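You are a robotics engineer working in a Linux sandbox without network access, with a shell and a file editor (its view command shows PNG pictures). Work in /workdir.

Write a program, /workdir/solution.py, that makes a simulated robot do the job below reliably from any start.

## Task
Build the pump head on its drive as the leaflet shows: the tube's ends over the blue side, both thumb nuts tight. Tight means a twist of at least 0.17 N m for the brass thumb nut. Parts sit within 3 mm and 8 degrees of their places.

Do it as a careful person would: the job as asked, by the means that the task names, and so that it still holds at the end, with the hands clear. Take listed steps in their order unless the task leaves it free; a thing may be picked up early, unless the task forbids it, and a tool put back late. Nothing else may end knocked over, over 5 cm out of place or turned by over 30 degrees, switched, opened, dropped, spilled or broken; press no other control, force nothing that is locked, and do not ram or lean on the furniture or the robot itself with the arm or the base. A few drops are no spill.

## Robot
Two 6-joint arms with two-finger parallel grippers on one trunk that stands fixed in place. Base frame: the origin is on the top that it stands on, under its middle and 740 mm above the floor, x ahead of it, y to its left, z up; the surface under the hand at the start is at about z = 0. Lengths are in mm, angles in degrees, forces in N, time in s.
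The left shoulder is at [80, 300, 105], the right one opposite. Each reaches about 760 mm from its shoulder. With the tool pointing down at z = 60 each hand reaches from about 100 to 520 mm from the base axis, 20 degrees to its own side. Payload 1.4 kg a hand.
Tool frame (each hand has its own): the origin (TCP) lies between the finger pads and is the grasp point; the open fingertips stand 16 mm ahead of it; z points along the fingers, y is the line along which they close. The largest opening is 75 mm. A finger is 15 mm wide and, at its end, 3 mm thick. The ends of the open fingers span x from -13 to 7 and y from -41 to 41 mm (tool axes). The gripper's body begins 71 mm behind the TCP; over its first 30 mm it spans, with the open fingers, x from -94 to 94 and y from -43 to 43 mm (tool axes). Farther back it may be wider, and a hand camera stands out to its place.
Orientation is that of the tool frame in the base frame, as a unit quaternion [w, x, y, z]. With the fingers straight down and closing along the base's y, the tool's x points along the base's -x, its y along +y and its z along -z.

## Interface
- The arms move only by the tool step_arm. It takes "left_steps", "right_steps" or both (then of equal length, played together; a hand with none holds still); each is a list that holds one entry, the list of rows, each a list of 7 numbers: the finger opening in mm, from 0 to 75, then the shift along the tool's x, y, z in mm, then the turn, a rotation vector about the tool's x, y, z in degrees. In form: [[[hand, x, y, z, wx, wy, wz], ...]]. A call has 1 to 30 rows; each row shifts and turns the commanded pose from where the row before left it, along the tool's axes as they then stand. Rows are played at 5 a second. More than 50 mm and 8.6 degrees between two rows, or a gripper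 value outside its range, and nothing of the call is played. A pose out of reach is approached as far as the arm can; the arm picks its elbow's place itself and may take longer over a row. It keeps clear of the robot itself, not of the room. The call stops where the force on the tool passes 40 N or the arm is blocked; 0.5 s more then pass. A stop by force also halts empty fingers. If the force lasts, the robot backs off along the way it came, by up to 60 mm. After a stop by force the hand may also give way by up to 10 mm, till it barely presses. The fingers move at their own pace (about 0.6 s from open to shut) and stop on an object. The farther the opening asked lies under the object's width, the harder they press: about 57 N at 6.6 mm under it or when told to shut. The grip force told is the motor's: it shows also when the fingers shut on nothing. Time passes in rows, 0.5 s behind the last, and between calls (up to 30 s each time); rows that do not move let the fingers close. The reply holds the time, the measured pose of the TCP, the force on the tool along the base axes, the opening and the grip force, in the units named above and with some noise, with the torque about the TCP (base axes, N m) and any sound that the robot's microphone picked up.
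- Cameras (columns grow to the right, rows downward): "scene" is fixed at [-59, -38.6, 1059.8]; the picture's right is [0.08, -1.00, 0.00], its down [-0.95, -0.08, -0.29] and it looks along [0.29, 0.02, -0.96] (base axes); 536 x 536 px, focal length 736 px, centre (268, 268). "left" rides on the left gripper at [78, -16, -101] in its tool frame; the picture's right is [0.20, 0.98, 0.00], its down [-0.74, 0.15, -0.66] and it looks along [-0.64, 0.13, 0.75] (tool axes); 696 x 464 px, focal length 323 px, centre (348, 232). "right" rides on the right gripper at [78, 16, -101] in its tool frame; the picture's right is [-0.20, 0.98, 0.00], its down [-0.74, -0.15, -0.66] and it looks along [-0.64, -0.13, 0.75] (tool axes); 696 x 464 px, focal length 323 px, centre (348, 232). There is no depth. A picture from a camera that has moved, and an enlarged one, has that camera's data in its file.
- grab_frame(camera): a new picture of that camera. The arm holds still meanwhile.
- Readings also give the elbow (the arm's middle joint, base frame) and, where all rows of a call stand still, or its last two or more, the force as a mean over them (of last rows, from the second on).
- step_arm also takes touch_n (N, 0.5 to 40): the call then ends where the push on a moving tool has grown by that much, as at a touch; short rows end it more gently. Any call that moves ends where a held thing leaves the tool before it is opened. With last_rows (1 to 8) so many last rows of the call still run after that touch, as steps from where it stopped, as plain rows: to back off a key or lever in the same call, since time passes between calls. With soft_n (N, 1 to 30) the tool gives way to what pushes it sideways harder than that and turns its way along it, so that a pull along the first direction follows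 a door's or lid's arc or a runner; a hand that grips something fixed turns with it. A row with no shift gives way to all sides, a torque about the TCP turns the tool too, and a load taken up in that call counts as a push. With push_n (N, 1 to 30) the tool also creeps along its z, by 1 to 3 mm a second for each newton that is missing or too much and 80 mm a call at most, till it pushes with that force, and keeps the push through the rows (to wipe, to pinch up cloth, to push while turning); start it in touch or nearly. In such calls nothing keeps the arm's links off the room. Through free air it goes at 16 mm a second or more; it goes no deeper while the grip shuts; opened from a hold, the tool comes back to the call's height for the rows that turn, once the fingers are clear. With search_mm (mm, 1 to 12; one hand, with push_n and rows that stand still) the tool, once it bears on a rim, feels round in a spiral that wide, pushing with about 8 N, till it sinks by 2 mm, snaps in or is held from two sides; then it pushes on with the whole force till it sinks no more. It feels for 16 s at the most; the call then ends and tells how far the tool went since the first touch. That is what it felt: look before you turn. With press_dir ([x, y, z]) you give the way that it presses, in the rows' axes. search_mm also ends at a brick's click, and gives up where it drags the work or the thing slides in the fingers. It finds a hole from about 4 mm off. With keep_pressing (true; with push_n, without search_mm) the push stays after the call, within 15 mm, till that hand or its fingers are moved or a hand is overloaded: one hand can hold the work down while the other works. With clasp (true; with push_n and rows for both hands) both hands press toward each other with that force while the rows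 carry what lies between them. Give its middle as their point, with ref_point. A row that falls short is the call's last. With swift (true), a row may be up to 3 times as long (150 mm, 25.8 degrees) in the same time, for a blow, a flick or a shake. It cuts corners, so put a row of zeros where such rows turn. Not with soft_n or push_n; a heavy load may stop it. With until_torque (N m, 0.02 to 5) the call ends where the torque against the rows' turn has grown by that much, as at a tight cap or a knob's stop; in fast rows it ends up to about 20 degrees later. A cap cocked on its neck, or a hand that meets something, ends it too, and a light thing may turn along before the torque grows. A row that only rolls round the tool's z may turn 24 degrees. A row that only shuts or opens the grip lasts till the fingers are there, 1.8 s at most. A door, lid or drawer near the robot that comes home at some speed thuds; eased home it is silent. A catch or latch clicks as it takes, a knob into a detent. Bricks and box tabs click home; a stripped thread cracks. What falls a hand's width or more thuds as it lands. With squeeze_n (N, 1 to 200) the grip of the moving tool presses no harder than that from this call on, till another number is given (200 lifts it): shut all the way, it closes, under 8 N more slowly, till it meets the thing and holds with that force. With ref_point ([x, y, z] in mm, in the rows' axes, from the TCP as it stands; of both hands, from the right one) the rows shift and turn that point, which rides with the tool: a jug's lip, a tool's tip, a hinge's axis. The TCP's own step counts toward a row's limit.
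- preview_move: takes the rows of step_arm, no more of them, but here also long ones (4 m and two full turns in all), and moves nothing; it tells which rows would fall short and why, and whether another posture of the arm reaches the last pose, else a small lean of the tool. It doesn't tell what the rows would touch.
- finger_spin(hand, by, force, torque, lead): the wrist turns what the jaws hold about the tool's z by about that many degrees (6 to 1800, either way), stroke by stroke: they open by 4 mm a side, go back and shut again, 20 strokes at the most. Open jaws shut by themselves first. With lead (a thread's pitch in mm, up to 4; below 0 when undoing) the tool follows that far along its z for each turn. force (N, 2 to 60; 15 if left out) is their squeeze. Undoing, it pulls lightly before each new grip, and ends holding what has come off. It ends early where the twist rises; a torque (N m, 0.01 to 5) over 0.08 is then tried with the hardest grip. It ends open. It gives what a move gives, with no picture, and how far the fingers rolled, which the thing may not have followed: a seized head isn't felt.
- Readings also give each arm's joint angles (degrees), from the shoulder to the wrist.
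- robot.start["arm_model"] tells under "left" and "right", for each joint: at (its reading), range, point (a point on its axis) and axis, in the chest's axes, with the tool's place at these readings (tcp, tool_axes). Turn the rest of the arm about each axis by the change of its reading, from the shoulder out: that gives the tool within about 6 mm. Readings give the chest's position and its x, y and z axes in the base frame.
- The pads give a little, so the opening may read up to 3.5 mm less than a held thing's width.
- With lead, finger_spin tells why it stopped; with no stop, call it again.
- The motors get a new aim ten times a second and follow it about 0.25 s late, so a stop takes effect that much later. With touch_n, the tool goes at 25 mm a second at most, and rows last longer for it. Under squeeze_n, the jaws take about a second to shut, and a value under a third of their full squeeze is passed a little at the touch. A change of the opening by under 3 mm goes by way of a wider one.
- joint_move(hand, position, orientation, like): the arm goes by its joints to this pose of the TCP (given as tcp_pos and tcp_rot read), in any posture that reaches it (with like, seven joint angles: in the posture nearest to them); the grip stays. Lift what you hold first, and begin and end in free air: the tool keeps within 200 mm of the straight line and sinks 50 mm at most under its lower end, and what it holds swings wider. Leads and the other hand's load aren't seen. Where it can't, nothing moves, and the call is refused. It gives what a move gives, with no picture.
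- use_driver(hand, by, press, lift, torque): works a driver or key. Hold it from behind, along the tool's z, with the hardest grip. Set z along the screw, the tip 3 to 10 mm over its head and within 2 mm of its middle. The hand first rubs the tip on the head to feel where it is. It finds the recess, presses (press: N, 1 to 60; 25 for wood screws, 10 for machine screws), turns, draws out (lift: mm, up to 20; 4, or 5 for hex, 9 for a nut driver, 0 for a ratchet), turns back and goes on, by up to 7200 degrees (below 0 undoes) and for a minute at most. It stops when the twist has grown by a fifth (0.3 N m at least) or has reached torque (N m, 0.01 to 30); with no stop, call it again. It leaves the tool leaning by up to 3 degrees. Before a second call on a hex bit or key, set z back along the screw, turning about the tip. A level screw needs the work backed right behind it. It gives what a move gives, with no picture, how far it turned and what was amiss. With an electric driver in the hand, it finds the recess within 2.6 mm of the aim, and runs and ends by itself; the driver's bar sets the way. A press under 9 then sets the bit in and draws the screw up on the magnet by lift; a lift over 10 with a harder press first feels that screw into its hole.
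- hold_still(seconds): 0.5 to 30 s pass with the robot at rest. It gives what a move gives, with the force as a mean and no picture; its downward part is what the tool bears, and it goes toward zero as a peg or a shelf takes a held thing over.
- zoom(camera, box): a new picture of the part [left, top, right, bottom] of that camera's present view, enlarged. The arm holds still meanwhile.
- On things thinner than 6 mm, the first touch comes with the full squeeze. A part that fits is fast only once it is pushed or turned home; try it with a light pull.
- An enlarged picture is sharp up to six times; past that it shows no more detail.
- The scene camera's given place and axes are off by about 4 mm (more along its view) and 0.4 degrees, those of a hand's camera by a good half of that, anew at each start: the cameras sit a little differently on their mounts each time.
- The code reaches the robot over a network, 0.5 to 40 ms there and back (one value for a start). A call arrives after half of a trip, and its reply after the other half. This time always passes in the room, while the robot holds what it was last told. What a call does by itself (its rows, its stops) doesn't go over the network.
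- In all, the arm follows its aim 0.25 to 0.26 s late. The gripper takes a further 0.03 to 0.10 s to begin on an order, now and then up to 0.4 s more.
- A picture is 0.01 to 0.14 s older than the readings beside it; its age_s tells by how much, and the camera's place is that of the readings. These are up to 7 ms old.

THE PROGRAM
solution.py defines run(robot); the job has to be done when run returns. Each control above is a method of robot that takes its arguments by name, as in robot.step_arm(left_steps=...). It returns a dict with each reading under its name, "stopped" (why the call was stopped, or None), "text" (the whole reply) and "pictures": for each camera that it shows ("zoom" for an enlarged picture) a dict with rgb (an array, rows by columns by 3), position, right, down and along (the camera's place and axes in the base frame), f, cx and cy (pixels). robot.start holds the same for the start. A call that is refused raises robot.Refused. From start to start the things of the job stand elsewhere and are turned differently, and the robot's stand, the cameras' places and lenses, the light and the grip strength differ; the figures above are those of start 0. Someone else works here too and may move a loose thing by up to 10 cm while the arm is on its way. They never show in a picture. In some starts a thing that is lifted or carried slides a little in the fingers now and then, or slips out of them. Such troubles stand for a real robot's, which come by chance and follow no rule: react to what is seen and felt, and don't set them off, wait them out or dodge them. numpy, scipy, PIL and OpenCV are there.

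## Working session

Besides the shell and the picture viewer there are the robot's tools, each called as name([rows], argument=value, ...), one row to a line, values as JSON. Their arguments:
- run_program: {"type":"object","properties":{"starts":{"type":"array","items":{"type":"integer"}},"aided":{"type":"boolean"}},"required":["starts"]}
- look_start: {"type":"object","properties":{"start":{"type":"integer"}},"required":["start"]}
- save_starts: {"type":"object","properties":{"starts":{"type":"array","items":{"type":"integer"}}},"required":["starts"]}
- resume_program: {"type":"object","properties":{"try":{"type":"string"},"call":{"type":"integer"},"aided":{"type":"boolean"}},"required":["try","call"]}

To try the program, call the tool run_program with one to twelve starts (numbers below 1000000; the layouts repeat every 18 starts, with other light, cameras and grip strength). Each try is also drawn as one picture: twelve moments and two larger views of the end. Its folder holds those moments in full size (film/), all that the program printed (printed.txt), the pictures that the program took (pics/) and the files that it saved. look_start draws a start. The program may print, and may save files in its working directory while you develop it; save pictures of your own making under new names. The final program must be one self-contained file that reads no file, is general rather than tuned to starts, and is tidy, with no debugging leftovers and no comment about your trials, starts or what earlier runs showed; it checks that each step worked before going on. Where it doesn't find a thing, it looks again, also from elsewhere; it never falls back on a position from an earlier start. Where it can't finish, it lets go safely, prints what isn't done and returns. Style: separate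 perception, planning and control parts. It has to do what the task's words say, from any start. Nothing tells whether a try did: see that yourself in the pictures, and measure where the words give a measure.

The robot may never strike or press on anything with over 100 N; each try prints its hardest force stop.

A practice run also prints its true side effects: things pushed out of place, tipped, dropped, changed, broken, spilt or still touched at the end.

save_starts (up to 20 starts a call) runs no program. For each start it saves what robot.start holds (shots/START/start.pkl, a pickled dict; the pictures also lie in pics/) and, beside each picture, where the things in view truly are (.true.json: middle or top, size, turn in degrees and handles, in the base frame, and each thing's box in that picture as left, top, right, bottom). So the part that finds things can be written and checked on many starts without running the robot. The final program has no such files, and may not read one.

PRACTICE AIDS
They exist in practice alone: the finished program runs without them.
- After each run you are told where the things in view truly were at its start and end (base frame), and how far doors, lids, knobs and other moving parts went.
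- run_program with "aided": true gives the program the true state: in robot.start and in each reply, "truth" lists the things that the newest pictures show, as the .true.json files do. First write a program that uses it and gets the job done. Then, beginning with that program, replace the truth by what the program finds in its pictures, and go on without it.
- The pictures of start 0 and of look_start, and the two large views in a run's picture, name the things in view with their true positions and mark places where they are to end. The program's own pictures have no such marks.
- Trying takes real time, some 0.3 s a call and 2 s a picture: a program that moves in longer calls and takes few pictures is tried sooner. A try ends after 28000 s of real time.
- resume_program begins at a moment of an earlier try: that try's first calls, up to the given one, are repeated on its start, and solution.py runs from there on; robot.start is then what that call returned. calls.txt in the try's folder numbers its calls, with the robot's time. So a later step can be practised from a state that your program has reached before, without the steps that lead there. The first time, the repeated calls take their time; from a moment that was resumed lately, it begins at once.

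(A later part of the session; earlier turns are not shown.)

run_program(starts=[130,131,117,128,127,122,125,116,124,115,118,121])

```text
start 130: the program ran to its end; ended at 1373 s after 847 calls; force stops 0; side effects: none; picture: runs/039_start130/film.png
truly, at the start (base frame, mm): spare pump drive middle [183.0, -136.0, 53.0], turned -155.0 degrees; pump rotor middle [202.0, 65.0, 16.0], turned 100.0 degrees; pump roller middle [470.0, 181.0, 8.0], turned -59.0 degrees; pump roller middle [336.0, -172.0, 8.0], turned 120.0 degrees; pump roller middle [64.0, 50.0, 8.0], turned -20.0 degrees; roller keeper disc middle [342.0, 58.0, 18.0], turned -112.0 degrees; tube track middle [84.0, -534.0, 17.0], turned 17.0 degrees; pump head cover middle [394.0, -472.0, 18.0], turned -8.0 degrees; brass thumb nut middle [347.0, -93.0, 8.0], turned 137.0 degrees; white spill cloth middle [339.0, 358.0, 18.0], its own corners [[412.0, 377.0, 3.0], [294.0, 317.0, 3.0], [215.0, 423.0, 3.0], [455.0, 421.0, 3.0]], 45% lying open; pump housing board middle [349.0, -394.0, 8.0], turned -81.0 degrees; yellow spill cloth middle [526.0, 334.0, 21.0], its own corners [[548.0, 369.0, 3.0], [513.0, 438.0, 14.0], [442.0, 304.0, 3.0], [577.0, 212.0, 3.0]], 36% lying open; rotor parts board middle [312.0, 107.0, 8.0], turned -92.0 degrees; pump leaflet middle [627.0, -115.0, 133.0], turned -88.0 degrees; folded teal scrub top middle [169.0, 636.0, 29.0], turned -89.0 degrees; folded teal scrub top middle [186.0, 641.0, 9.0], turned -91.0 degrees
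truly, at the end (base frame, mm): spare pump drive middle [183.0, -137.0, 53.0], turned -155.0 degrees; roller keeper disc middle [182.0, -137.0, 86.0], turned -35.0 degrees; tube track middle [180.0, -131.0, 75.0], turned -155.0 degrees; pump head cover middle [183.0, -137.0, 103.0], turned 25.0 degrees; brass thumb nut middle [232.0, -114.0, 104.0], turned 145.0 degrees; brass thumb nut middle [134.0, -160.0, 104.0], turned -147.0 degrees; white spill cloth middle [339.0, 358.0, 18.0], its own corners [[412.0, 377.0, 3.0], [294.0, 317.0, 3.0], [215.0, 423.0, 3.0], [455.0, 421.0, 3.0]], 45% lying open; pump housing board middle [349.0, -394.0, 8.0], turned -81.0 degrees; rotor parts board middle [312.0, 106.0, 8.0], turned -92.0 degrees; yellow spill cloth middle [526.0, 334.0, 21.0], its own corners [[548.0, 369.0, 3.0], [513.0, 438.0, 14.0], [442.0, 304.0, 3.0], [577.0, 212.0, 3.0]], 36% lying open; folded teal scrub top middle [169.0, 636.0, 29.0], turned -89.0 degrees; folded teal scrub top middle [186.0, 641.0, 9.0], turned -91.0 degrees
481 SETBACK in see_held the nut is not in the hand as it should be
511 SETBACK in see_held the nut is not in the hand as it should be
638 SETBACK in plan no nut can be found
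847 cpu 228 sim 1372.9

start 131: the program ran to its end; ended at 1090 s after 637 calls; force stops 0; side effects: none; picture: runs/039_start131/film.png
truly, at the start (base frame, mm): spare pump drive middle [299.0, 66.0, 53.0], turned 99.0 degrees; pump rotor middle [195.0, 257.0, 16.0], turned 126.0 degrees; pump roller middle [140.0, 159.0, 8.0], turned -64.0 degrees; pump roller middle [206.0, 387.0, 8.0], turned 114.0 degrees; pump roller middle [198.0, 21.0, 8.0], turned 18.0 degrees; roller keeper disc middle [370.0, 262.0, 18.0], turned -107.0 degrees; tube track middle [284.0, -177.0, 23.0], turned -80.0 degrees; pump head cover middle [443.0, -250.0, 20.0], turned -93.0 degrees; brass thumb nut middle [287.0, -348.0, 8.0], turned -60.0 degrees; brass thumb nut middle [112.0, -183.0, 8.0], turned -102.0 degrees; rotor parts board middle [336.0, 309.0, 8.0], turned -87.0 degrees; pump housing board middle [345.0, -166.0, 8.0], turned -80.0 degrees; white spill cloth middle [339.0, 558.0, 18.0], its own corners [[412.0, 577.0, 3.0], [294.0, 517.0, 3.0], [215.0, 623.0, 3.0], [455.0, 621.0, 3.0]], 45% lying open; yellow spill cloth middle [526.0, 534.0, 21.0], its own corners [[548.0, 569.0, 3.0], [513.0, 638.0, 14.0], [442.0, 504.0, 3.0], [577.0, 412.0, 3.0]], 36% lying open; pump leaflet middle [623.0, 81.0, 133.0], turned -89.0 degrees
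truly, at the end (base frame, mm): spare pump drive middle [299.0, 66.0, 53.0], turned 99.0 degrees; pump rotor middle [299.0, 66.0, 74.0], turned 99.0 degrees; pump roller middle [310.0, 52.0, 74.0], turned 28.0 degrees; roller keeper disc middle [300.0, 66.0, 86.0], turned -141.0 degrees; tube track middle [305.0, 67.0, 75.0], turned 99.0 degrees; pump head cover middle [299.0, 66.0, 103.0], turned -80.0 degrees; brass thumb nut middle [307.0, 13.0, 104.0], turned 43.0 degrees; brass thumb nut middle [290.0, 119.0, 104.0], turned -15.0 degrees; rotor parts board middle [336.0, 309.0, 8.0], turned -87.0 degrees; pump housing board middle [345.0, -166.0, 8.0], turned -80.0 degrees; white spill cloth middle [339.0, 558.0, 18.0], its own corners [[412.0, 577.0, 3.0], [294.0, 517.0, 3.0], [215.0, 623.0, 3.0], [455.0, 621.0, 3.0]], 45% lying open; yellow spill cloth middle [526.0, 534.0, 21.0], its own corners [[548.0, 569.0, 3.0], [513.0, 638.0, 14.0], [442.0, 504.0, 3.0], [577.0, 412.0, 3.0]], 36% lying open
637 cpu 106 sim 1090.2

start 117: the program ran to its end; ended at 1029 s after 631 calls; force stops 0; side effects: none; picture: runs/039_start117/film.png
truly, at the start (base frame, mm): spare pump drive middle [231.0, -32.0, 53.0], turned 179.0 degrees; pump rotor middle [202.0, 285.0, 19.0], turned 94.0 degrees; pump roller middle [457.0, 63.0, 8.0], turned 101.0 degrees; pump roller middle [446.0, -61.0, 8.0], turned -110.0 degrees; pump roller middle [368.0, 32.0, 8.0], turned -135.0 degrees; roller keeper disc middle [346.0, 161.0, 18.0], turned -107.0 degrees; tube track middle [213.0, -467.0, 17.0], turned -45.0 degrees; pump head cover middle [442.0, -353.0, 23.0], turned 17.0 degrees; brass thumb nut middle [227.0, -144.0, 8.0], turned 141.0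 degrees; brass thumb nut middle [362.0, -22.0, 8.0], turned 173.0 degrees; pump housing board middle [343.0, -293.0, 8.0], turned -87.0 degrees; rotor parts board middle [311.0, 207.0, 8.0], turned -87.0 degrees; white spill cloth middle [339.0, 458.0, 18.0], its own corners [[412.0, 477.0, 3.0], [294.0, 417.0, 3.0], [215.0, 523.0, 3.0], [455.0, 521.0, 3.0]], 45% lying open; yellow spill cloth middle [526.0, 434.0, 21.0], its own corners [[548.0, 469.0, 3.0], [513.0, 538.0, 14.0], [442.0, 404.0, 3.0], [577.0, 312.0, 3.0]], 36% lying open; pump leaflet middle [615.0, -21.0, 133.0], turned -87.0 degrees
truly, at the end (base frame, mm): spare pump drive middle [230.0, -32.0, 53.0], turned 180.0 degrees; pump rotor middle [230.0, -32.0, 74.0], turned 60.0 degrees; pump roller middle [246.0, -23.0, 74.0], turned -168.0 degrees; roller keeper disc middle [230.0, -32.0, 86.0], turned 180.0 degrees; tube track middle [230.0, -26.0, 75.0], turned 180.0 degrees; pump head cover middle [230.0, -32.0, 103.0], turned 0.0 degrees; brass thumb nut middle [284.0, -33.0, 104.0], turned -106.0 degrees; brass thumb nut middle [176.0, -32.0, 104.0], turned -130.0 degrees; pump housing board middle [343.0, -293.0, 8.0], turned -87.0 degrees; rotor parts board middle [311.0, 207.0, 8.0], turned -87.0 degrees; white spill cloth middle [339.0, 458.0, 18.0], its own corners [[412.0, 477.0, 3.0], [294.0, 417.0, 3.0], [215.0, 523.0, 3.0], [455.0, 521.0, 3.0]], 45% lying open; yellow spill cloth middle [526.0, 434.0, 21.0], its own corners [[548.0, 469.0, 3.0], [513.0, 538.0, 14.0], [442.0, 404.0, 3.0], [577.0, 312.0, 3.0]], 36% lying open
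148 SETBACK in see_loose the roller is not where it was
631 cpu 111 sim 1028.6

start 128: the program ran to its end; ended at 1056 s after 786 calls; force stops 0; side effects: none; picture: runs/039_start128/film.png
truly, at the start (base frame, mm): spare pump drive middle [343.0, 147.0, 53.0], turned 155.0 degrees; pump rotor middle [171.0, 398.0, 16.0], turned -36.0 degrees; pump roller middle [414.0, 316.0, 8.0], turned 89.0 degrees; pump roller middle [396.0, 269.0, 8.0], turned 172.0 degrees; pump roller middle [173.0, 191.0, 8.0], turned 171.0 degrees; roller keeper disc middle [317.0, 319.0, 18.0], turned -110.0 degrees; tube track middle [-11.0, -119.0, 17.0], turned -71.0 degrees; pump head cover middle [282.0, -1.0, 15.0], turned 2.0 degrees; brass thumb nut middle [325.0, -282.0, 8.0], turned -90.0 degrees; brass thumb nut middle [339.0, -223.0, 14.0], turned 31.0 degrees; rotor parts board middle [285.0, 367.0, 8.0], turned -90.0 degrees; pump housing board middle [290.0, -129.0, 8.0], turned -83.0 degrees; pump leaflet middle [574.0, 135.0, 133.0], turned -87.0 degrees; yellow spill cloth middle [476.0, 584.0, 21.0], its own corners [[498.0, 619.0, 3.0], [463.0, 688.0, 14.0], [392.0, 554.0, 3.0], [527.0, 462.0, 3.0]], 36% lying open; white spill cloth middle [289.0, 608.0, 18.0], its own corners [[362.0, 627.0, 3.0], [244.0, 567.0, 3.0], [165.0, 673.0, 3.0], [405.0, 671.0, 3.0]], 45% lying open
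truly, at the end (base frame, mm): spare pump drive middle [343.0, 147.0, 53.0], turned 155.0 degrees; pump rotor middle [343.0, 148.0, 74.0], turned -85.0 degrees; roller keeper disc middle [344.0, 148.0, 86.0], turned -85.0 degrees; tube track middle [345.0, 154.0, 75.0], turned 155.0 degrees; pump head cover middle [262.0, 35.0, 12.0], turned 2.0 degrees; brass thumb nut middle [325.0, -282.0, 8.0], turned -90.0 degrees; brass thumb nut middle [337.0, -226.0, 14.0], turned 31.0 degrees; rotor parts board middle [285.0, 367.0, 8.0], turned -90.0 degrees; pump housing board middle [290.0, -132.0, 8.0], turned -84.0 degrees; white spill cloth middle [289.0, 608.0, 18.0], its own corners [[362.0, 627.0, 3.0], [244.0, 567.0, 3.0], [165.0, 673.0, 3.0], [405.0, 671.0, 3.0]], 45% lying open; pump leaflet middle [574.0, 135.0, 133.0], turned -87.0 degrees; yellow spill cloth middle [476.0, 584.0, 21.0], its own corners [[498.0, 619.0, 3.0], [463.0, 688.0, 14.0], [392.0, 554.0, 3.0], [527.0, 462.0, 3.0]], 36% lying open
289 SETBACK in travel the left arm was stopped on its way: stopped in row 8 (left hand): the held thing left the tool; the commanded pose is now the measured one
329 SETBACK in see_held the cover is not in the hand as it should be
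353 SETBACK in see_loose the cover is not where it was
484 SETBACK in see_loose the cover is not where it was
609 SETBACK in settle the left arm has met something
627 SETBACK in see_loose the cover is not where it was
780 SETBACK in pick the fingers do not get down beside the cover
Not done: cover and all after it, because the fingers do not get down beside the cover.
786 cpu 427 sim 1055.6

start 127: the program ran to its end; ended at 985 s after 617 calls; force stops 0; side effects: none; picture: runs/039_start127/film.png
truly, at the start (base frame, mm): spare pump drive middle [261.0, -36.0, 53.0], turned -77.0 degrees; pump rotor middle [148.0, 262.0, 16.0], turned 6.0 degrees; pump roller middle [142.0, -82.0, 8.0], turned -27.0 degrees; pump roller middle [147.0, 35.0, 8.0], turned 170.0 degrees; pump roller middle [404.0, -49.0, 8.0], turned -108.0 degrees; roller keeper disc middle [320.0, 153.0, 18.0], turned -119.0 degrees; tube track middle [228.0, -274.0, 23.0], turned -89.0 degrees; pump head cover middle [397.0, -327.0, 25.0], turned -127.0 degrees; brass thumb nut middle [113.0, -203.0, 8.0], turned -135.0 degrees; pump housing board middle [289.0, -273.0, 8.0], turned -89.0 degrees; rotor parts board middle [296.0, 206.0, 8.0], turned -99.0 degrees; yellow spill cloth middle [476.0, 434.0, 21.0], its own corners [[498.0, 469.0, 3.0], [463.0, 538.0, 14.0], [392.0, 404.0, 3.0], [527.0, 312.0, 3.0]], 36% lying open; white spill cloth middle [289.0, 458.0, 18.0], its own corners [[362.0, 477.0, 3.0], [244.0, 417.0, 3.0], [165.0, 523.0, 3.0], [405.0, 521.0, 3.0]], 45% lying open; pump leaflet middle [555.0, -16.0, 133.0], turned -94.0 degrees
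truly, at the end (base frame, mm): spare pump drive middle [260.0, -35.0, 53.0], turned -77.0 degrees; pump rotor middle [260.0, -36.0, 74.0], turned 43.0 degrees; roller keeper disc middle [260.0, -35.0, 86.0], turned 163.0 degrees; tube track middle [254.0, -37.0, 75.0], turned -76.0 degrees; pump head cover middle [261.0, -35.0, 103.0], turned -77.0 degrees; brass thumb nut middle [273.0, -88.0, 104.0], turned -74.0 degrees; brass thumb nut middle [248.0, 17.0, 104.0], turned -2.0 degrees; pump housing board middle [289.0, -273.0, 8.0], turned -89.0 degrees; white spill cloth middle [289.0, 458.0, 18.0], its own corners [[362.0, 477.0, 3.0], [244.0, 417.0, 3.0], [165.0, 523.0, 3.0], [405.0, 521.0, 3.0]], 45% lying open; rotor parts board middle [296.0, 206.0, 8.0], turned -99.0 degrees; yellow spill cloth middle [476.0, 434.0, 21.0], its own corners [[498.0, 469.0, 3.0], [463.0, 538.0, 14.0], [392.0, 404.0, 3.0], [527.0, 312.0, 3.0]], 36% lying open
617 cpu 91 sim 984.8

start 122: the program ran to its end; ended at 1062 s after 682 calls; force stops 0; side effects: none; picture: runs/039_start122/film.png
truly, at the start (base frame, mm): spare pump drive middle [318.0, -134.0, 53.0], turned -154.0 degrees; pump rotor middle [459.0, 5.0, 16.0], turned -54.0 degrees; pump roller middle [86.0, 164.0, 8.0], turned -68.0 degrees; pump roller middle [164.0, -148.0, 8.0], turned -13.0 degrees; pump roller middle [414.0, 145.0, 9.0], turned -91.0 degrees; roller keeper disc middle [348.0, 62.0, 18.0], turned -110.0 degrees; tube track middle [276.0, -404.0, 23.0], turned -90.0 degrees; pump head cover middle [443.0, -429.0, 28.0], turned -36.0 degrees; brass thumb nut middle [97.0, -519.0, 8.0], turned 28.0 degrees; brass thumb nut middle [475.0, -198.0, 8.0], turned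 -46.0 degrees; white spill cloth middle [339.0, 358.0, 18.0], its own corners [[412.0, 377.0, 3.0], [294.0, 317.0, 3.0], [215.0, 423.0, 3.0], [455.0, 421.0, 3.0]], 45% lying open; yellow spill cloth middle [526.0, 334.0, 21.0], its own corners [[548.0, 369.0, 3.0], [513.0, 438.0, 14.0], [442.0, 304.0, 3.0], [577.0, 212.0, 3.0]], 36% lying open; pump housing board middle [337.0, -404.0, 8.0], turned -90.0 degrees; rotor parts board middle [317.0, 110.0, 8.0], turned -90.0 degrees; pump leaflet middle [613.0, -93.0, 133.0], turned -89.0 degrees
truly, at the end (base frame, mm): spare pump drive middle [319.0, -134.0, 53.0], turned -154.0 degrees; pump rotor middle [318.0, -134.0, 74.0], turned -154.0 degrees; pump roller middle [326.0, -150.0, 74.0], turned -71.0 degrees; pump roller middle [328.0, -119.0, 74.0], turned -23.0 degrees; pump roller middle [300.0, -133.0, 74.0], turned 174.0 degrees; roller keeper disc middle [319.0, -134.0, 86.0], turned 86.0 degrees; tube track middle [316.0, -129.0, 75.0], turned -154.0 degrees; pump head cover middle [319.0, -134.0, 103.0], turned 26.0 degrees; brass thumb nut middle [367.0, -111.0, 104.0], turned 161.0 degrees; brass thumb nut middle [270.0, -158.0, 104.0], turned -77.0 degrees; white spill cloth middle [339.0, 358.0, 18.0], its own corners [[412.0, 377.0, 3.0], [294.0, 317.0, 3.0], [215.0, 423.0, 3.0], [455.0, 421.0, 3.0]], 45% lying open; pump housing board middle [337.0, -404.0, 8.0], turned -90.0 degrees; rotor parts board middle [317.0, 110.0, 8.0], turned -90.0 degrees; yellow spill cloth middle [526.0, 334.0, 21.0], its own corners [[548.0, 369.0, 3.0], [513.0, 438.0, 14.0], [442.0, 304.0, 3.0], [577.0, 212.0, 3.0]], 36% lying open
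682 cpu 124 sim 1062.2

start 125: the program ran to its end; ended at 1110 s after 680 calls; force stops 0; side effects: none; picture: runs/039_start125/film.png
truly, at the start (base frame, mm): spare pump drive middle [233.0, -216.0, 53.0], turned 166.0 degrees; pump rotor middle [289.0, 154.0, 22.0], turned -19.0 degrees; pump roller middle [148.0, -110.0, 8.0], turned -133.0 degrees; pump roller middle [80.0, -139.0, 8.0], turned -37.0 degrees; pump roller middle [47.0, -83.0, 8.0], turned -137.0 degrees; roller keeper disc middle [317.0, 19.0, 18.0], turned -110.0 degrees; tube track middle [369.0, -451.0, 23.0], turned 136.0 degrees; pump head cover middle [91.0, -460.0, 12.0], turned -111.0 degrees; brass thumb nut middle [368.0, -193.0, 8.0], turned 122.0 degrees; brass thumb nut middle [352.0, -336.0, 14.0], turned -172.0 degrees; yellow spill cloth middle [476.0, 284.0, 21.0], its own corners [[498.0, 319.0, 3.0], [463.0, 388.0, 14.0], [392.0, 254.0, 3.0], [527.0, 162.0, 3.0]], 36% lying open; white spill cloth middle [289.0, 308.0, 18.0], its own corners [[362.0, 327.0, 3.0], [244.0, 267.0, 3.0], [165.0, 373.0, 3.0], [405.0, 371.0, 3.0]], 45% lying open; pump housing board middle [291.0, -429.0, 8.0], turned -87.0 degrees; pump leaflet middle [582.0, -160.0, 133.0], turned -91.0 degrees; rotor parts board middle [285.0, 67.0, 8.0], turned -90.0 degrees
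truly, at the end (base frame, mm): spare pump drive middle [233.0, -215.0, 53.0], turned 166.0 degrees; pump rotor middle [233.0, -215.0, 74.0], turned -77.0 degrees; pump roller middle [251.0, -211.0, 74.0], turned 103.0 degrees; roller keeper disc middle [233.0, -215.0, 86.0], turned -77.0 degrees; tube track middle [235.0, -209.0, 75.0], turned 166.0 degrees; pump head cover middle [234.0, -215.0, 103.0], turned 166.0 degrees; brass thumb nut middle [181.0, -202.0, 104.0], turned -114.0 degrees; brass thumb nut middle [286.0, -228.0, 104.0], turned -146.0 degrees; white spill cloth middle [289.0, 308.0, 18.0], its own corners [[362.0, 327.0, 3.0], [244.0, 267.0, 3.0], [165.0, 373.0, 3.0], [405.0, 371.0, 3.0]], 45% lying open; pump housing board middle [291.0, -429.0, 8.0], turned -87.0 degrees; yellow spill cloth middle [476.0, 284.0, 21.0], its own corners [[498.0, 319.0, 3.0], [463.0, 388.0, 14.0], [392.0, 254.0, 3.0], [527.0, 162.0, 3.0]], 36% lying open; rotor parts board middle [285.0, 67.0, 8.0], turned -90.0 degrees; pump leaflet middle [582.0, -160.0, 133.0], turned -91.0 degrees
52 SETBACK in pick the fingers do not get down beside the rotor
220 SETBACK in see_loose the disc is not where it was
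680 cpu 135 sim 1110.3

start 116: the program ran to its end; ended at 1127 s after 733 calls; force stops 0; side effects: none; picture: runs/039_start116/film.png
truly, at the start (base frame, mm): spare pump drive middle [292.0, -133.0, 53.0], turned -172.0 degrees; pump rotor middle [191.0, 138.0, 19.0], turned 22.0 degrees; pump roller middle [117.0, 159.0, 8.0], turned 130.0 degrees; pump roller middle [433.0, 150.0, 8.0], turned 107.0 degrees; pump roller middle [321.0, -11.0, 8.0], turned -122.0 degrees; roller keeper disc middle [323.0, 121.0, 18.0], turned -114.0 degrees; tube track middle [181.0, -519.0, 17.0], turned 152.0 degrees; pump head cover middle [427.0, -354.0, 24.0], turned 23.0 degrees; brass thumb nut middle [380.0, -10.0, 8.0], turned -128.0 degrees; yellow spill cloth middle [476.0, 384.0, 21.0], its own corners [[498.0, 419.0, 3.0], [463.0, 488.0, 14.0], [392.0, 354.0, 3.0], [527.0, 262.0, 3.0]], 36% lying open; pump housing board middle [299.0, -350.0, 8.0], turned -84.0 degrees; white spill cloth middle [289.0, 408.0, 18.0], its own corners [[362.0, 427.0, 3.0], [244.0, 367.0, 3.0], [165.0, 473.0, 3.0], [405.0, 471.0, 3.0]], 45% lying open; rotor parts board middle [295.0, 171.0, 8.0], turned -94.0 degrees; pump leaflet middle [564.0, -59.0, 133.0], turned -88.0 degrees
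truly, at the end (base frame, mm): spare pump drive middle [292.0, -133.0, 53.0], turned -173.0 degrees; pump rotor middle [291.0, -134.0, 74.0], turned -173.0 degrees; roller keeper disc middle [291.0, -133.0, 86.0], turned -173.0 degrees; tube track middle [290.0, -127.0, 75.0], turned -173.0 degrees; pump head cover middle [292.0, -133.0, 103.0], turned 7.0 degrees; brass thumb nut middle [345.0, -126.0, 104.0], turned -129.0 degrees; brass thumb nut middle [238.0, -140.0, 104.0], turned -167.0 degrees; white spill cloth middle [289.0, 408.0, 18.0], its own corners [[362.0, 427.0, 3.0], [244.0, 367.0, 3.0], [165.0, 473.0, 3.0], [405.0, 471.0, 3.0]], 45% lying open; pump housing board middle [299.0, -350.0, 8.0], turned -84.0 degrees; rotor parts board middle [295.0, 171.0, 8.0], turned -94.0 degrees; yellow spill cloth middle [476.0, 384.0, 21.0], its own corners [[498.0, 419.0, 3.0], [463.0, 488.0, 14.0], [392.0, 354.0, 3.0], [527.0, 262.0, 3.0]], 36% lying open; pump leaflet middle [564.0, -59.0, 133.0], turned -88.0 degrees
312 SETBACK in see_held the track is not in the hand as it should be
733 cpu 145 sim 1126.7

start 124: the program ran to its end; ended at 1070 s after 640 calls; force stops 0; side effects: none; picture: runs/039_start124/film.png
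truly, at the start (base frame, mm): spare pump drive middle [347.0, -172.0, 53.0], turned 24.0 degrees; pump rotor middle [471.0, 15.0, 16.0], turned -65.0 degrees; pump roller middle [158.0, 56.0, 8.0], turned -106.0 degrees; pump roller middle [501.0, 176.0, 8.0], turned 72.0 degrees; pump roller middle [117.0, -101.0, 8.0], turned -140.0 degrees; roller keeper disc middle [367.0, 69.0, 18.0], turned -110.0 degrees; tube track middle [198.0, -492.0, 21.0], turned 132.0 degrees; pump head cover middle [452.0, -474.0, 21.0], turned 130.0 degrees; brass thumb nut middle [200.0, -81.0, 8.0], turned -13.0 degrees; brass thumb nut middle [345.0, -407.0, 14.0], turned 108.0 degrees; white spill cloth middle [339.0, 358.0, 18.0], its own corners [[412.0, 377.0, 3.0], [294.0, 317.0, 3.0], [215.0, 423.0, 3.0], [455.0, 421.0, 3.0]], 45% lying open; yellow spill cloth middle [526.0, 334.0, 21.0], its own corners [[548.0, 369.0, 3.0], [513.0, 438.0, 14.0], [442.0, 304.0, 3.0], [577.0, 212.0, 3.0]], 36% lying open; pump housing board middle [315.0, -402.0, 8.0], turned -92.0 degrees; rotor parts board middle [335.0, 117.0, 8.0], turned -90.0 degrees; pump leaflet middle [628.0, -109.0, 133.0], turned -92.0 degrees
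truly, at the end (base frame, mm): spare pump drive middle [347.0, -172.0, 53.0], turned 24.0 degrees; pump rotor middle [347.0, -172.0, 74.0], turned -95.0 degrees; pump roller middle [339.0, -156.0, 74.0], turned -77.0 degrees; pump roller middle [364.0, -173.0, 74.0], turned 43.0 degrees; pump roller middle [336.0, -187.0, 74.0], turned 56.0 degrees; roller keeper disc middle [347.0, -172.0, 86.0], turned 145.0 degrees; tube track middle [349.0, -178.0, 75.0], turned 24.0 degrees; pump head cover middle [347.0, -172.0, 103.0], turned 23.0 degrees; brass thumb nut middle [297.0, -194.0, 104.0], turned -52.0 degrees; brass thumb nut middle [396.0, -150.0, 104.0], turned -173.0 degrees; white spill cloth middle [339.0, 358.0, 18.0], its own corners [[412.0, 377.0, 3.0], [294.0, 317.0, 3.0], [215.0, 423.0, 3.0], [455.0, 421.0, 3.0]], 45% lying open; pump housing board middle [315.0, -402.0, 8.0], turned -92.0 degrees; rotor parts board middle [335.0, 117.0, 8.0], turned -90.0 degrees; yellow spill cloth middle [526.0, 334.0, 21.0], its own corners [[548.0, 369.0, 3.0], [513.0, 438.0, 14.0], [442.0, 304.0, 3.0], [577.0, 212.0, 3.0]], 36% lying open
640 cpu 96 sim 1069.7

start 115: the program ran to its end; ended at 1409 s after 814 calls; force stops 0; side effects: none; picture: runs/039_start115/film.png
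truly, at the start (base frame, mm): spare pump drive middle [333.0, 182.0, 53.0], turned -123.0 degrees; pump rotor middle [180.0, 198.0, 16.0], turned -174.0 degrees; pump roller middle [460.0, 205.0, 8.0], turned 6.0 degrees; pump roller middle [154.0, 374.0, 8.0], turned -63.0 degrees; pump roller middle [174.0, 451.0, 8.0], turned 144.0 degrees; roller keeper disc middle [367.0, 369.0, 18.0], turned -110.0 degrees; tube track middle [285.0, -217.0, 17.0], turned -125.0 degrees; pump head cover middle [476.0, -129.0, 21.0], turned -14.0 degrees; brass thumb nut middle [442.0, 1.0, 14.0], turned 86.0 degrees; brass thumb nut middle [138.0, -109.0, 8.0], turned -19.0 degrees; rotor parts board middle [335.0, 417.0, 8.0], turned -90.0 degrees; pump leaflet middle [624.0, 166.0, 133.0], turned -92.0 degrees; pump housing board middle [336.0, -65.0, 8.0], turned -104.0 degrees; yellow spill cloth middle [526.0, 634.0, 21.0], its own corners [[548.0, 669.0, 3.0], [513.0, 738.0, 14.0], [442.0, 604.0, 3.0], [577.0, 512.0, 3.0]], 36% lying open; white spill cloth middle [339.0, 658.0, 18.0], its own corners [[412.0, 677.0, 3.0], [294.0, 617.0, 3.0], [215.0, 723.0, 3.0], [455.0, 721.0, 3.0]], 45% lying open
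truly, at the end (base frame, mm): spare pump drive middle [333.0, 183.0, 53.0], turned -122.0 degrees; roller keeper disc middle [332.0, 183.0, 86.0], turned -123.0 degrees; tube track middle [327.0, 186.0, 75.0], turned -122.0 degrees; pump head cover middle [333.0, 183.0, 103.0], turned -122.0 degrees; brass thumb nut middle [304.0, 137.0, 104.0], turned -68.0 degrees; brass thumb nut middle [362.0, 228.0, 104.0], turned -11.0 degrees; rotor parts board middle [335.0, 417.0, 8.0], turned -90.0 degrees; pump housing board middle [336.0, -64.0, 8.0], turned -104.0 degrees; white spill cloth middle [339.0, 658.0, 18.0], its own corners [[412.0, 677.0, 3.0], [294.0, 617.0, 3.0], [215.0, 723.0, 3.0], [455.0, 721.0, 3.0]], 45% lying open; pump leaflet middle [624.0, 166.0, 133.0], turned -92.0 degrees
537 SETBACK in travel the left arm was stopped on its way: stopped in row 11 (left hand): the held thing left the tool; the commanded pose is now the measured one
814 cpu 229 sim 1409.0

start 118: the program ran to its end; ended at 1312 s after 822 calls; force stops 0; side effects: none; picture: runs/039_start118/film.png
truly, at the start (base frame, mm): spare pump drive middle [439.0, 74.0, 53.0], turned -91.0 degrees; pump rotor middle [325.0, 339.0, 27.0], turned -143.0 degrees; pump roller middle [262.0, 98.0, 8.0], turned -161.0 degrees; pump roller middle [73.0, 85.0, 8.0], turned -42.0 degrees; pump roller middle [362.0, -69.0, 8.0], turned -8.0 degrees; roller keeper disc middle [352.0, 226.0, 18.0], turned -109.0 degrees; tube track middle [120.0, -87.0, 17.0], turned 83.0 degrees; pump head cover middle [190.0, -395.0, 12.0], turned 178.0 degrees; brass thumb nut middle [308.0, -141.0, 14.0], turned 167.0 degrees; brass thumb nut middle [233.0, 2.0, 8.0],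 turned 0.0 degrees; rotor parts board middle [319.0, 273.0, 8.0], turned -89.0 degrees; pump housing board middle [335.0, -233.0, 8.0], turned -90.0 degrees; white spill cloth middle [339.0, 508.0, 18.0], its own corners [[412.0, 527.0, 3.0], [294.0, 467.0, 3.0], [215.0, 573.0, 3.0], [455.0, 571.0, 3.0]], 45% lying open; yellow spill cloth middle [526.0, 484.0, 21.0], its own corners [[548.0, 519.0, 3.0], [513.0, 588.0, 14.0], [442.0, 454.0, 3.0], [577.0, 362.0, 3.0]], 36% lying open; pump leaflet middle [622.0, 26.0, 133.0], turned -91.0 degrees
truly, at the end (base frame, mm): spare pump drive middle [439.0, 74.0, 53.0], turned -91.0 degrees; pump rotor middle [439.0, 74.0, 74.0], turned 149.0 degrees; roller keeper disc middle [440.0, 74.0, 86.0], turned 29.0 degrees; tube track middle [433.0, 74.0, 75.0], turned -91.0 degrees; pump head cover middle [440.0, 74.0, 103.0], turned -91.0 degrees; brass thumb nut middle [439.0, 20.0, 104.0], turned -91.0 degrees; brass thumb nut middle [440.0, 128.0, 104.0], turned 51.0 degrees; rotor parts board middle [319.0, 271.0, 8.0], turned -89.0 degrees; pump housing board middle [335.0, -233.0, 8.0], turned -90.0 degrees; white spill cloth middle [339.0, 508.0, 18.0], its own corners [[412.0, 527.0, 3.0], [294.0, 467.0, 3.0], [215.0, 573.0, 3.0], [455.0, 571.0, 3.0]], 45% lying open; yellow spill cloth middle [526.0, 484.0, 21.0], its own corners [[548.0, 519.0, 3.0], [513.0, 588.0, 14.0], [442.0, 454.0, 3.0], [577.0, 362.0, 3.0]], 36% lying open
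264 SETBACK in insert the track does not sit right
349 SETBACK in insert the track does not sit right
822 cpu 125 sim 1312.5

start 121: the program ran to its end; ended at 1011 s after 612 calls; force stops 0; side effects: none; picture: runs/039_start121/film.png
truly, at the start (base frame, mm): spare pump drive middle [325.0, 136.0, 53.0], turned -161.0 degrees; pump rotor middle [178.0, 220.0, 16.0], turned -60.0 degrees; pump roller middle [451.0, 265.0, 8.0], turned 172.0 degrees; pump roller middle [379.0, 278.0, 8.0], turned 92.0 degrees; pump roller middle [209.0, 358.0, 8.0], turned 151.0 degrees; roller keeper disc middle [367.0, 369.0, 18.0], turned -110.0 degrees; tube track middle [177.0, -60.0, 21.0], turned -115.0 degrees; pump head cover middle [400.0, -107.0, 28.0], turned 162.0 degrees; brass thumb nut middle [459.0, 70.0, 8.0], turned -130.0 degrees; rotor parts board middle [335.0, 417.0, 8.0], turned -90.0 degrees; pump leaflet middle [620.0, 195.0, 133.0], turned -93.0 degrees; pump housing board middle [318.0, -76.0, 8.0], turned -94.0 degrees; yellow spill cloth middle [526.0, 634.0, 21.0], its own corners [[548.0, 669.0, 3.0], [513.0, 738.0, 14.0], [442.0, 604.0, 3.0], [577.0, 512.0, 3.0]], 36% lying open; white spill cloth middle [339.0, 658.0, 18.0], its own corners [[412.0, 677.0, 3.0], [294.0, 617.0, 3.0], [215.0, 723.0, 3.0], [455.0, 721.0, 3.0]], 45% lying open
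truly, at the end (base frame, mm): spare pump drive middle [324.0, 138.0, 53.0], turned -162.0 degrees; pump rotor middle [325.0, 138.0, 74.0], turned -42.0 degrees; pump roller middle [307.0, 141.0, 74.0], turned 57.0 degrees; pump roller middle [337.0, 151.0, 74.0], turned 175.0 degrees; roller keeper disc middle [325.0, 138.0, 86.0], turned -162.0 degrees; tube track middle [322.0, 144.0, 75.0], turned -162.0 degrees; pump head cover middle [324.0, 138.0, 103.0], turned -161.0 degrees; brass thumb nut middle [273.0, 121.0, 104.0], turned -72.0 degrees; brass thumb nut middle [376.0, 154.0, 104.0], turned 120.0 degrees; rotor parts board middle [335.0, 417.0, 8.0], turned -90.0 degrees; pump housing board middle [318.0, -76.0, 8.0], turned -94.0 degrees; white spill cloth middle [339.0, 658.0, 18.0], its own corners [[412.0, 677.0, 3.0], [294.0, 617.0, 3.0], [215.0, 723.0, 3.0], [455.0, 721.0, 3.0]], 45% lying open; pump leaflet middle [620.0, 195.0, 133.0], turned -93.0 degrees
612 cpu 114 sim 1011.0
```

```bash
cd /workdir
cat tmp/s2.sh; tmp/s2.sh 039_start128 270 500 | cut -c1-190 | head -150
```

```text
#!/bin/bash
# usage: s2.sh run from to
awk -v a=$2 -v b=$3 '$1>=a && $1<=b' runs/$1/trace.txt | grep "plan ->\|see_loose\|faces\|SETBACK\|put_down\|see_held\|lower\|choose.*lean\|examine\|scan from\|see_fallen\|hunt\|DROP\|see_placed" | grep -v "choose.*inf\|examine drive\|hunt drive" | cut -c1-${4:-130} | awk '/choose/{l=$0;next} /see_loose|lower/{if(l)print l;l=""} {print}' | sed 's/   */ /g'
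 274 352s l see_placed -> track[1.4 -0.3 58.3] y-0.4 t0.0
 274 352s plan -> (left cover[275.3 -2.2 3.6] y2.4 t3.8 seat[ 0. 0. 92.]) cpu 84
 276 354s hunt cover s0.88 v0.9 pic276 moved [-5.5 -1. 2.1 -1.8 -0.4 -0.2]
 274 352s choose -> 1.0 0.3 lean 0
 277 354s l see_loose -> cover[271.2 -5.1 3.6] y2.1 t5.7
 277 354s choose -> 1.0 0.5 lean 0
 285 365s l lower -> -0.7
 288 368s l see_held -> hold [ 1.07 0.33 24.67] axis [ 0.39 0.39 -57.3 ] width 18.6
 289 370s SETBACK in travel the left arm was stopped on its way: stopped in row 8 (left hand): the held thing left the too
 315 386s examine cover s0.87 v1.0 [286.4 -18.5 2.7] y3.7 t6.0
 315 386s scan from [ -95. 25. 1417.] cpu 3 ((cover[286.4 -18.5 2.7] y3.7 t6.0) ())
 315 386s plan -> (left cover[286.4 -18.5 2.7] y3.7 t6.0 seat[ 0. 0. 92.]) cpu 98
 317 396s hunt cover s0.89 v0.8 pic317 moved [-6.8 0.2 7. -0.9 0.4 0. ]
 315 386s choose -> 1.0 2.5 lean 0
 318 396s l see_loose -> cover[281.1 -19.2 2.8] y3.5 t7.0
 318 396s choose -> 1.0 2.6 lean 0
 326 408s l lower -> -5.2
 329 410s SETBACK in see_held the cover is not in the hand as it should be
 346 420s examine cover s0.91 v1.0 [281.4 -16.2 3.7] y4.5 t5.3
 346 420s scan from [ -95. 25. 1417.] cpu 3 ((cover[281.4 -16.2 3.7] y4.5 t5.3) ())
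 346 420s plan -> (left cover[281.4 -16.2 3.7] y4.5 t5.3 seat[ 0. 0. 92.]) cpu 105
 352 435s hunt cover s0.27 v0.6 pic352 moved [17.5 18.7 66.1 -0.9 -3.5 -2.9]
 352 435s hunt cover s0.35 v1.0 pic352 moved [46.6 31.3 -1.7 7. 5.5 43.9]
 353 435s hunt cover s0.29 v1.0 pic353 moved [ 0.8 -1.5 2. -2. -1.8 -7. ]
 350 430s choose -> 1.0 0.5 lean 0
 353 435s SETBACK in see_loose the cover is not where it was
 369 448s examine cover s0.87 v1.0 [255.1 34.7 1.0] y2.4 t0.4
 369 448s scan from [ -95. 25. 1417.] cpu 3 (() ())
 375 459s examine cover s0.92 v1.0 [253.7 37.2 3.0] y2.4 t0.6
 375 459s examine cover s0.92 v1.0 [253.7 37.2 3.0] y2.4 t0.6
 375 459s scan from [192. 152. 276.] cpu 4 (() ())
 381 465s scan from [230. 57. 280.] cpu 3 (() ())
 388 478s examine cover s0.95 v0.8 [258.0 28.6 -4.0] y2.9 t1.6
 388 478s scan from [ 275. -241. 290.] cpu 4 (() ())
 395 492s examine cover s0.90 v0.7 [249.8 36.8 2.1] y2.5 t1.1
 395 492s scan from [ 54. 53. 270.] cpu 3 (() ())
 401 499s examine cover s0.96 v0.7 [253.3 35.2 1.1] y2.6 t1.2
 401 499s scan from [308. -21. 291.] cpu 2 (() ())
 407 507s examine cover s0.91 v0.9 [257.7 38.3 1.4] y2.7 t0.9
 407 507s scan from [105. 282. 271.] cpu 4 (() ())
 414 518s scan from [ 364. -223. 262.] cpu 3 (() ())
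 421 529s examine cover s0.57 v0.9 [265.9 591.6 -4.0] y27.5 t19.0
 421 529s examine cover s0.58 v0.9 [268.4 593.4 9.3] y30.3 t13.7
 421 529s scan from [100. 331. 272.] cpu 7 (() (cover[268.4 593.4 9.3] y30.3 t13.7))
 427 540s examine cover s0.65 v0.5 [254.2 47.6 5.8] y6.4 t2.7
 427 540s examine cover s0.66 v0.5 [255.0 42.6 2.4] y1.0 t2.1
 427 540s scan from [ 98. 426. 283.] cpu 4 (() ())
 434 549s scan from [ 137. -400. 271.] cpu 6 (() ())
 441 559s scan from [202. 321. 270.] cpu 5 (() ())
 448 569s scan from [ 156. -365. 269.] cpu 4 (() ())
 455 580s scan from [214. 581. 274.] cpu 4 (() ())
 461 588s scan from [ 91. 253. 271.] cpu 4 (() ())
 468 595s scan from [ 114. -288. 261.] cpu 4 (() ())
 480 614s plan -> (left cover[268.4 593.4 9.3] y30.3 t13.7 seat[ 0. 0. 92.]) cpu 206
 483 630s hunt cover s0.37 v1.0 pic483 moved [ 36.3 -14.3 13.8 -2.9 -6.4 -3.5]
 483 630s hunt cover s0.46 v0.7 pic483 moved [-17.2 8.8 13.2 -1.3 -1.2 56.7]
 484 630s hunt cover s0.25 v0.7 pic484 moved [ 2.7 -0.8 1.3 -8.3 3.8 -9.3]
 481 628s choose -> 1.0 1.0 lean 0
 484 630s SETBACK in see_loose the cover is not where it was
 496 647s scan from [133. 516. 302.] cpu 5 (() ())
```

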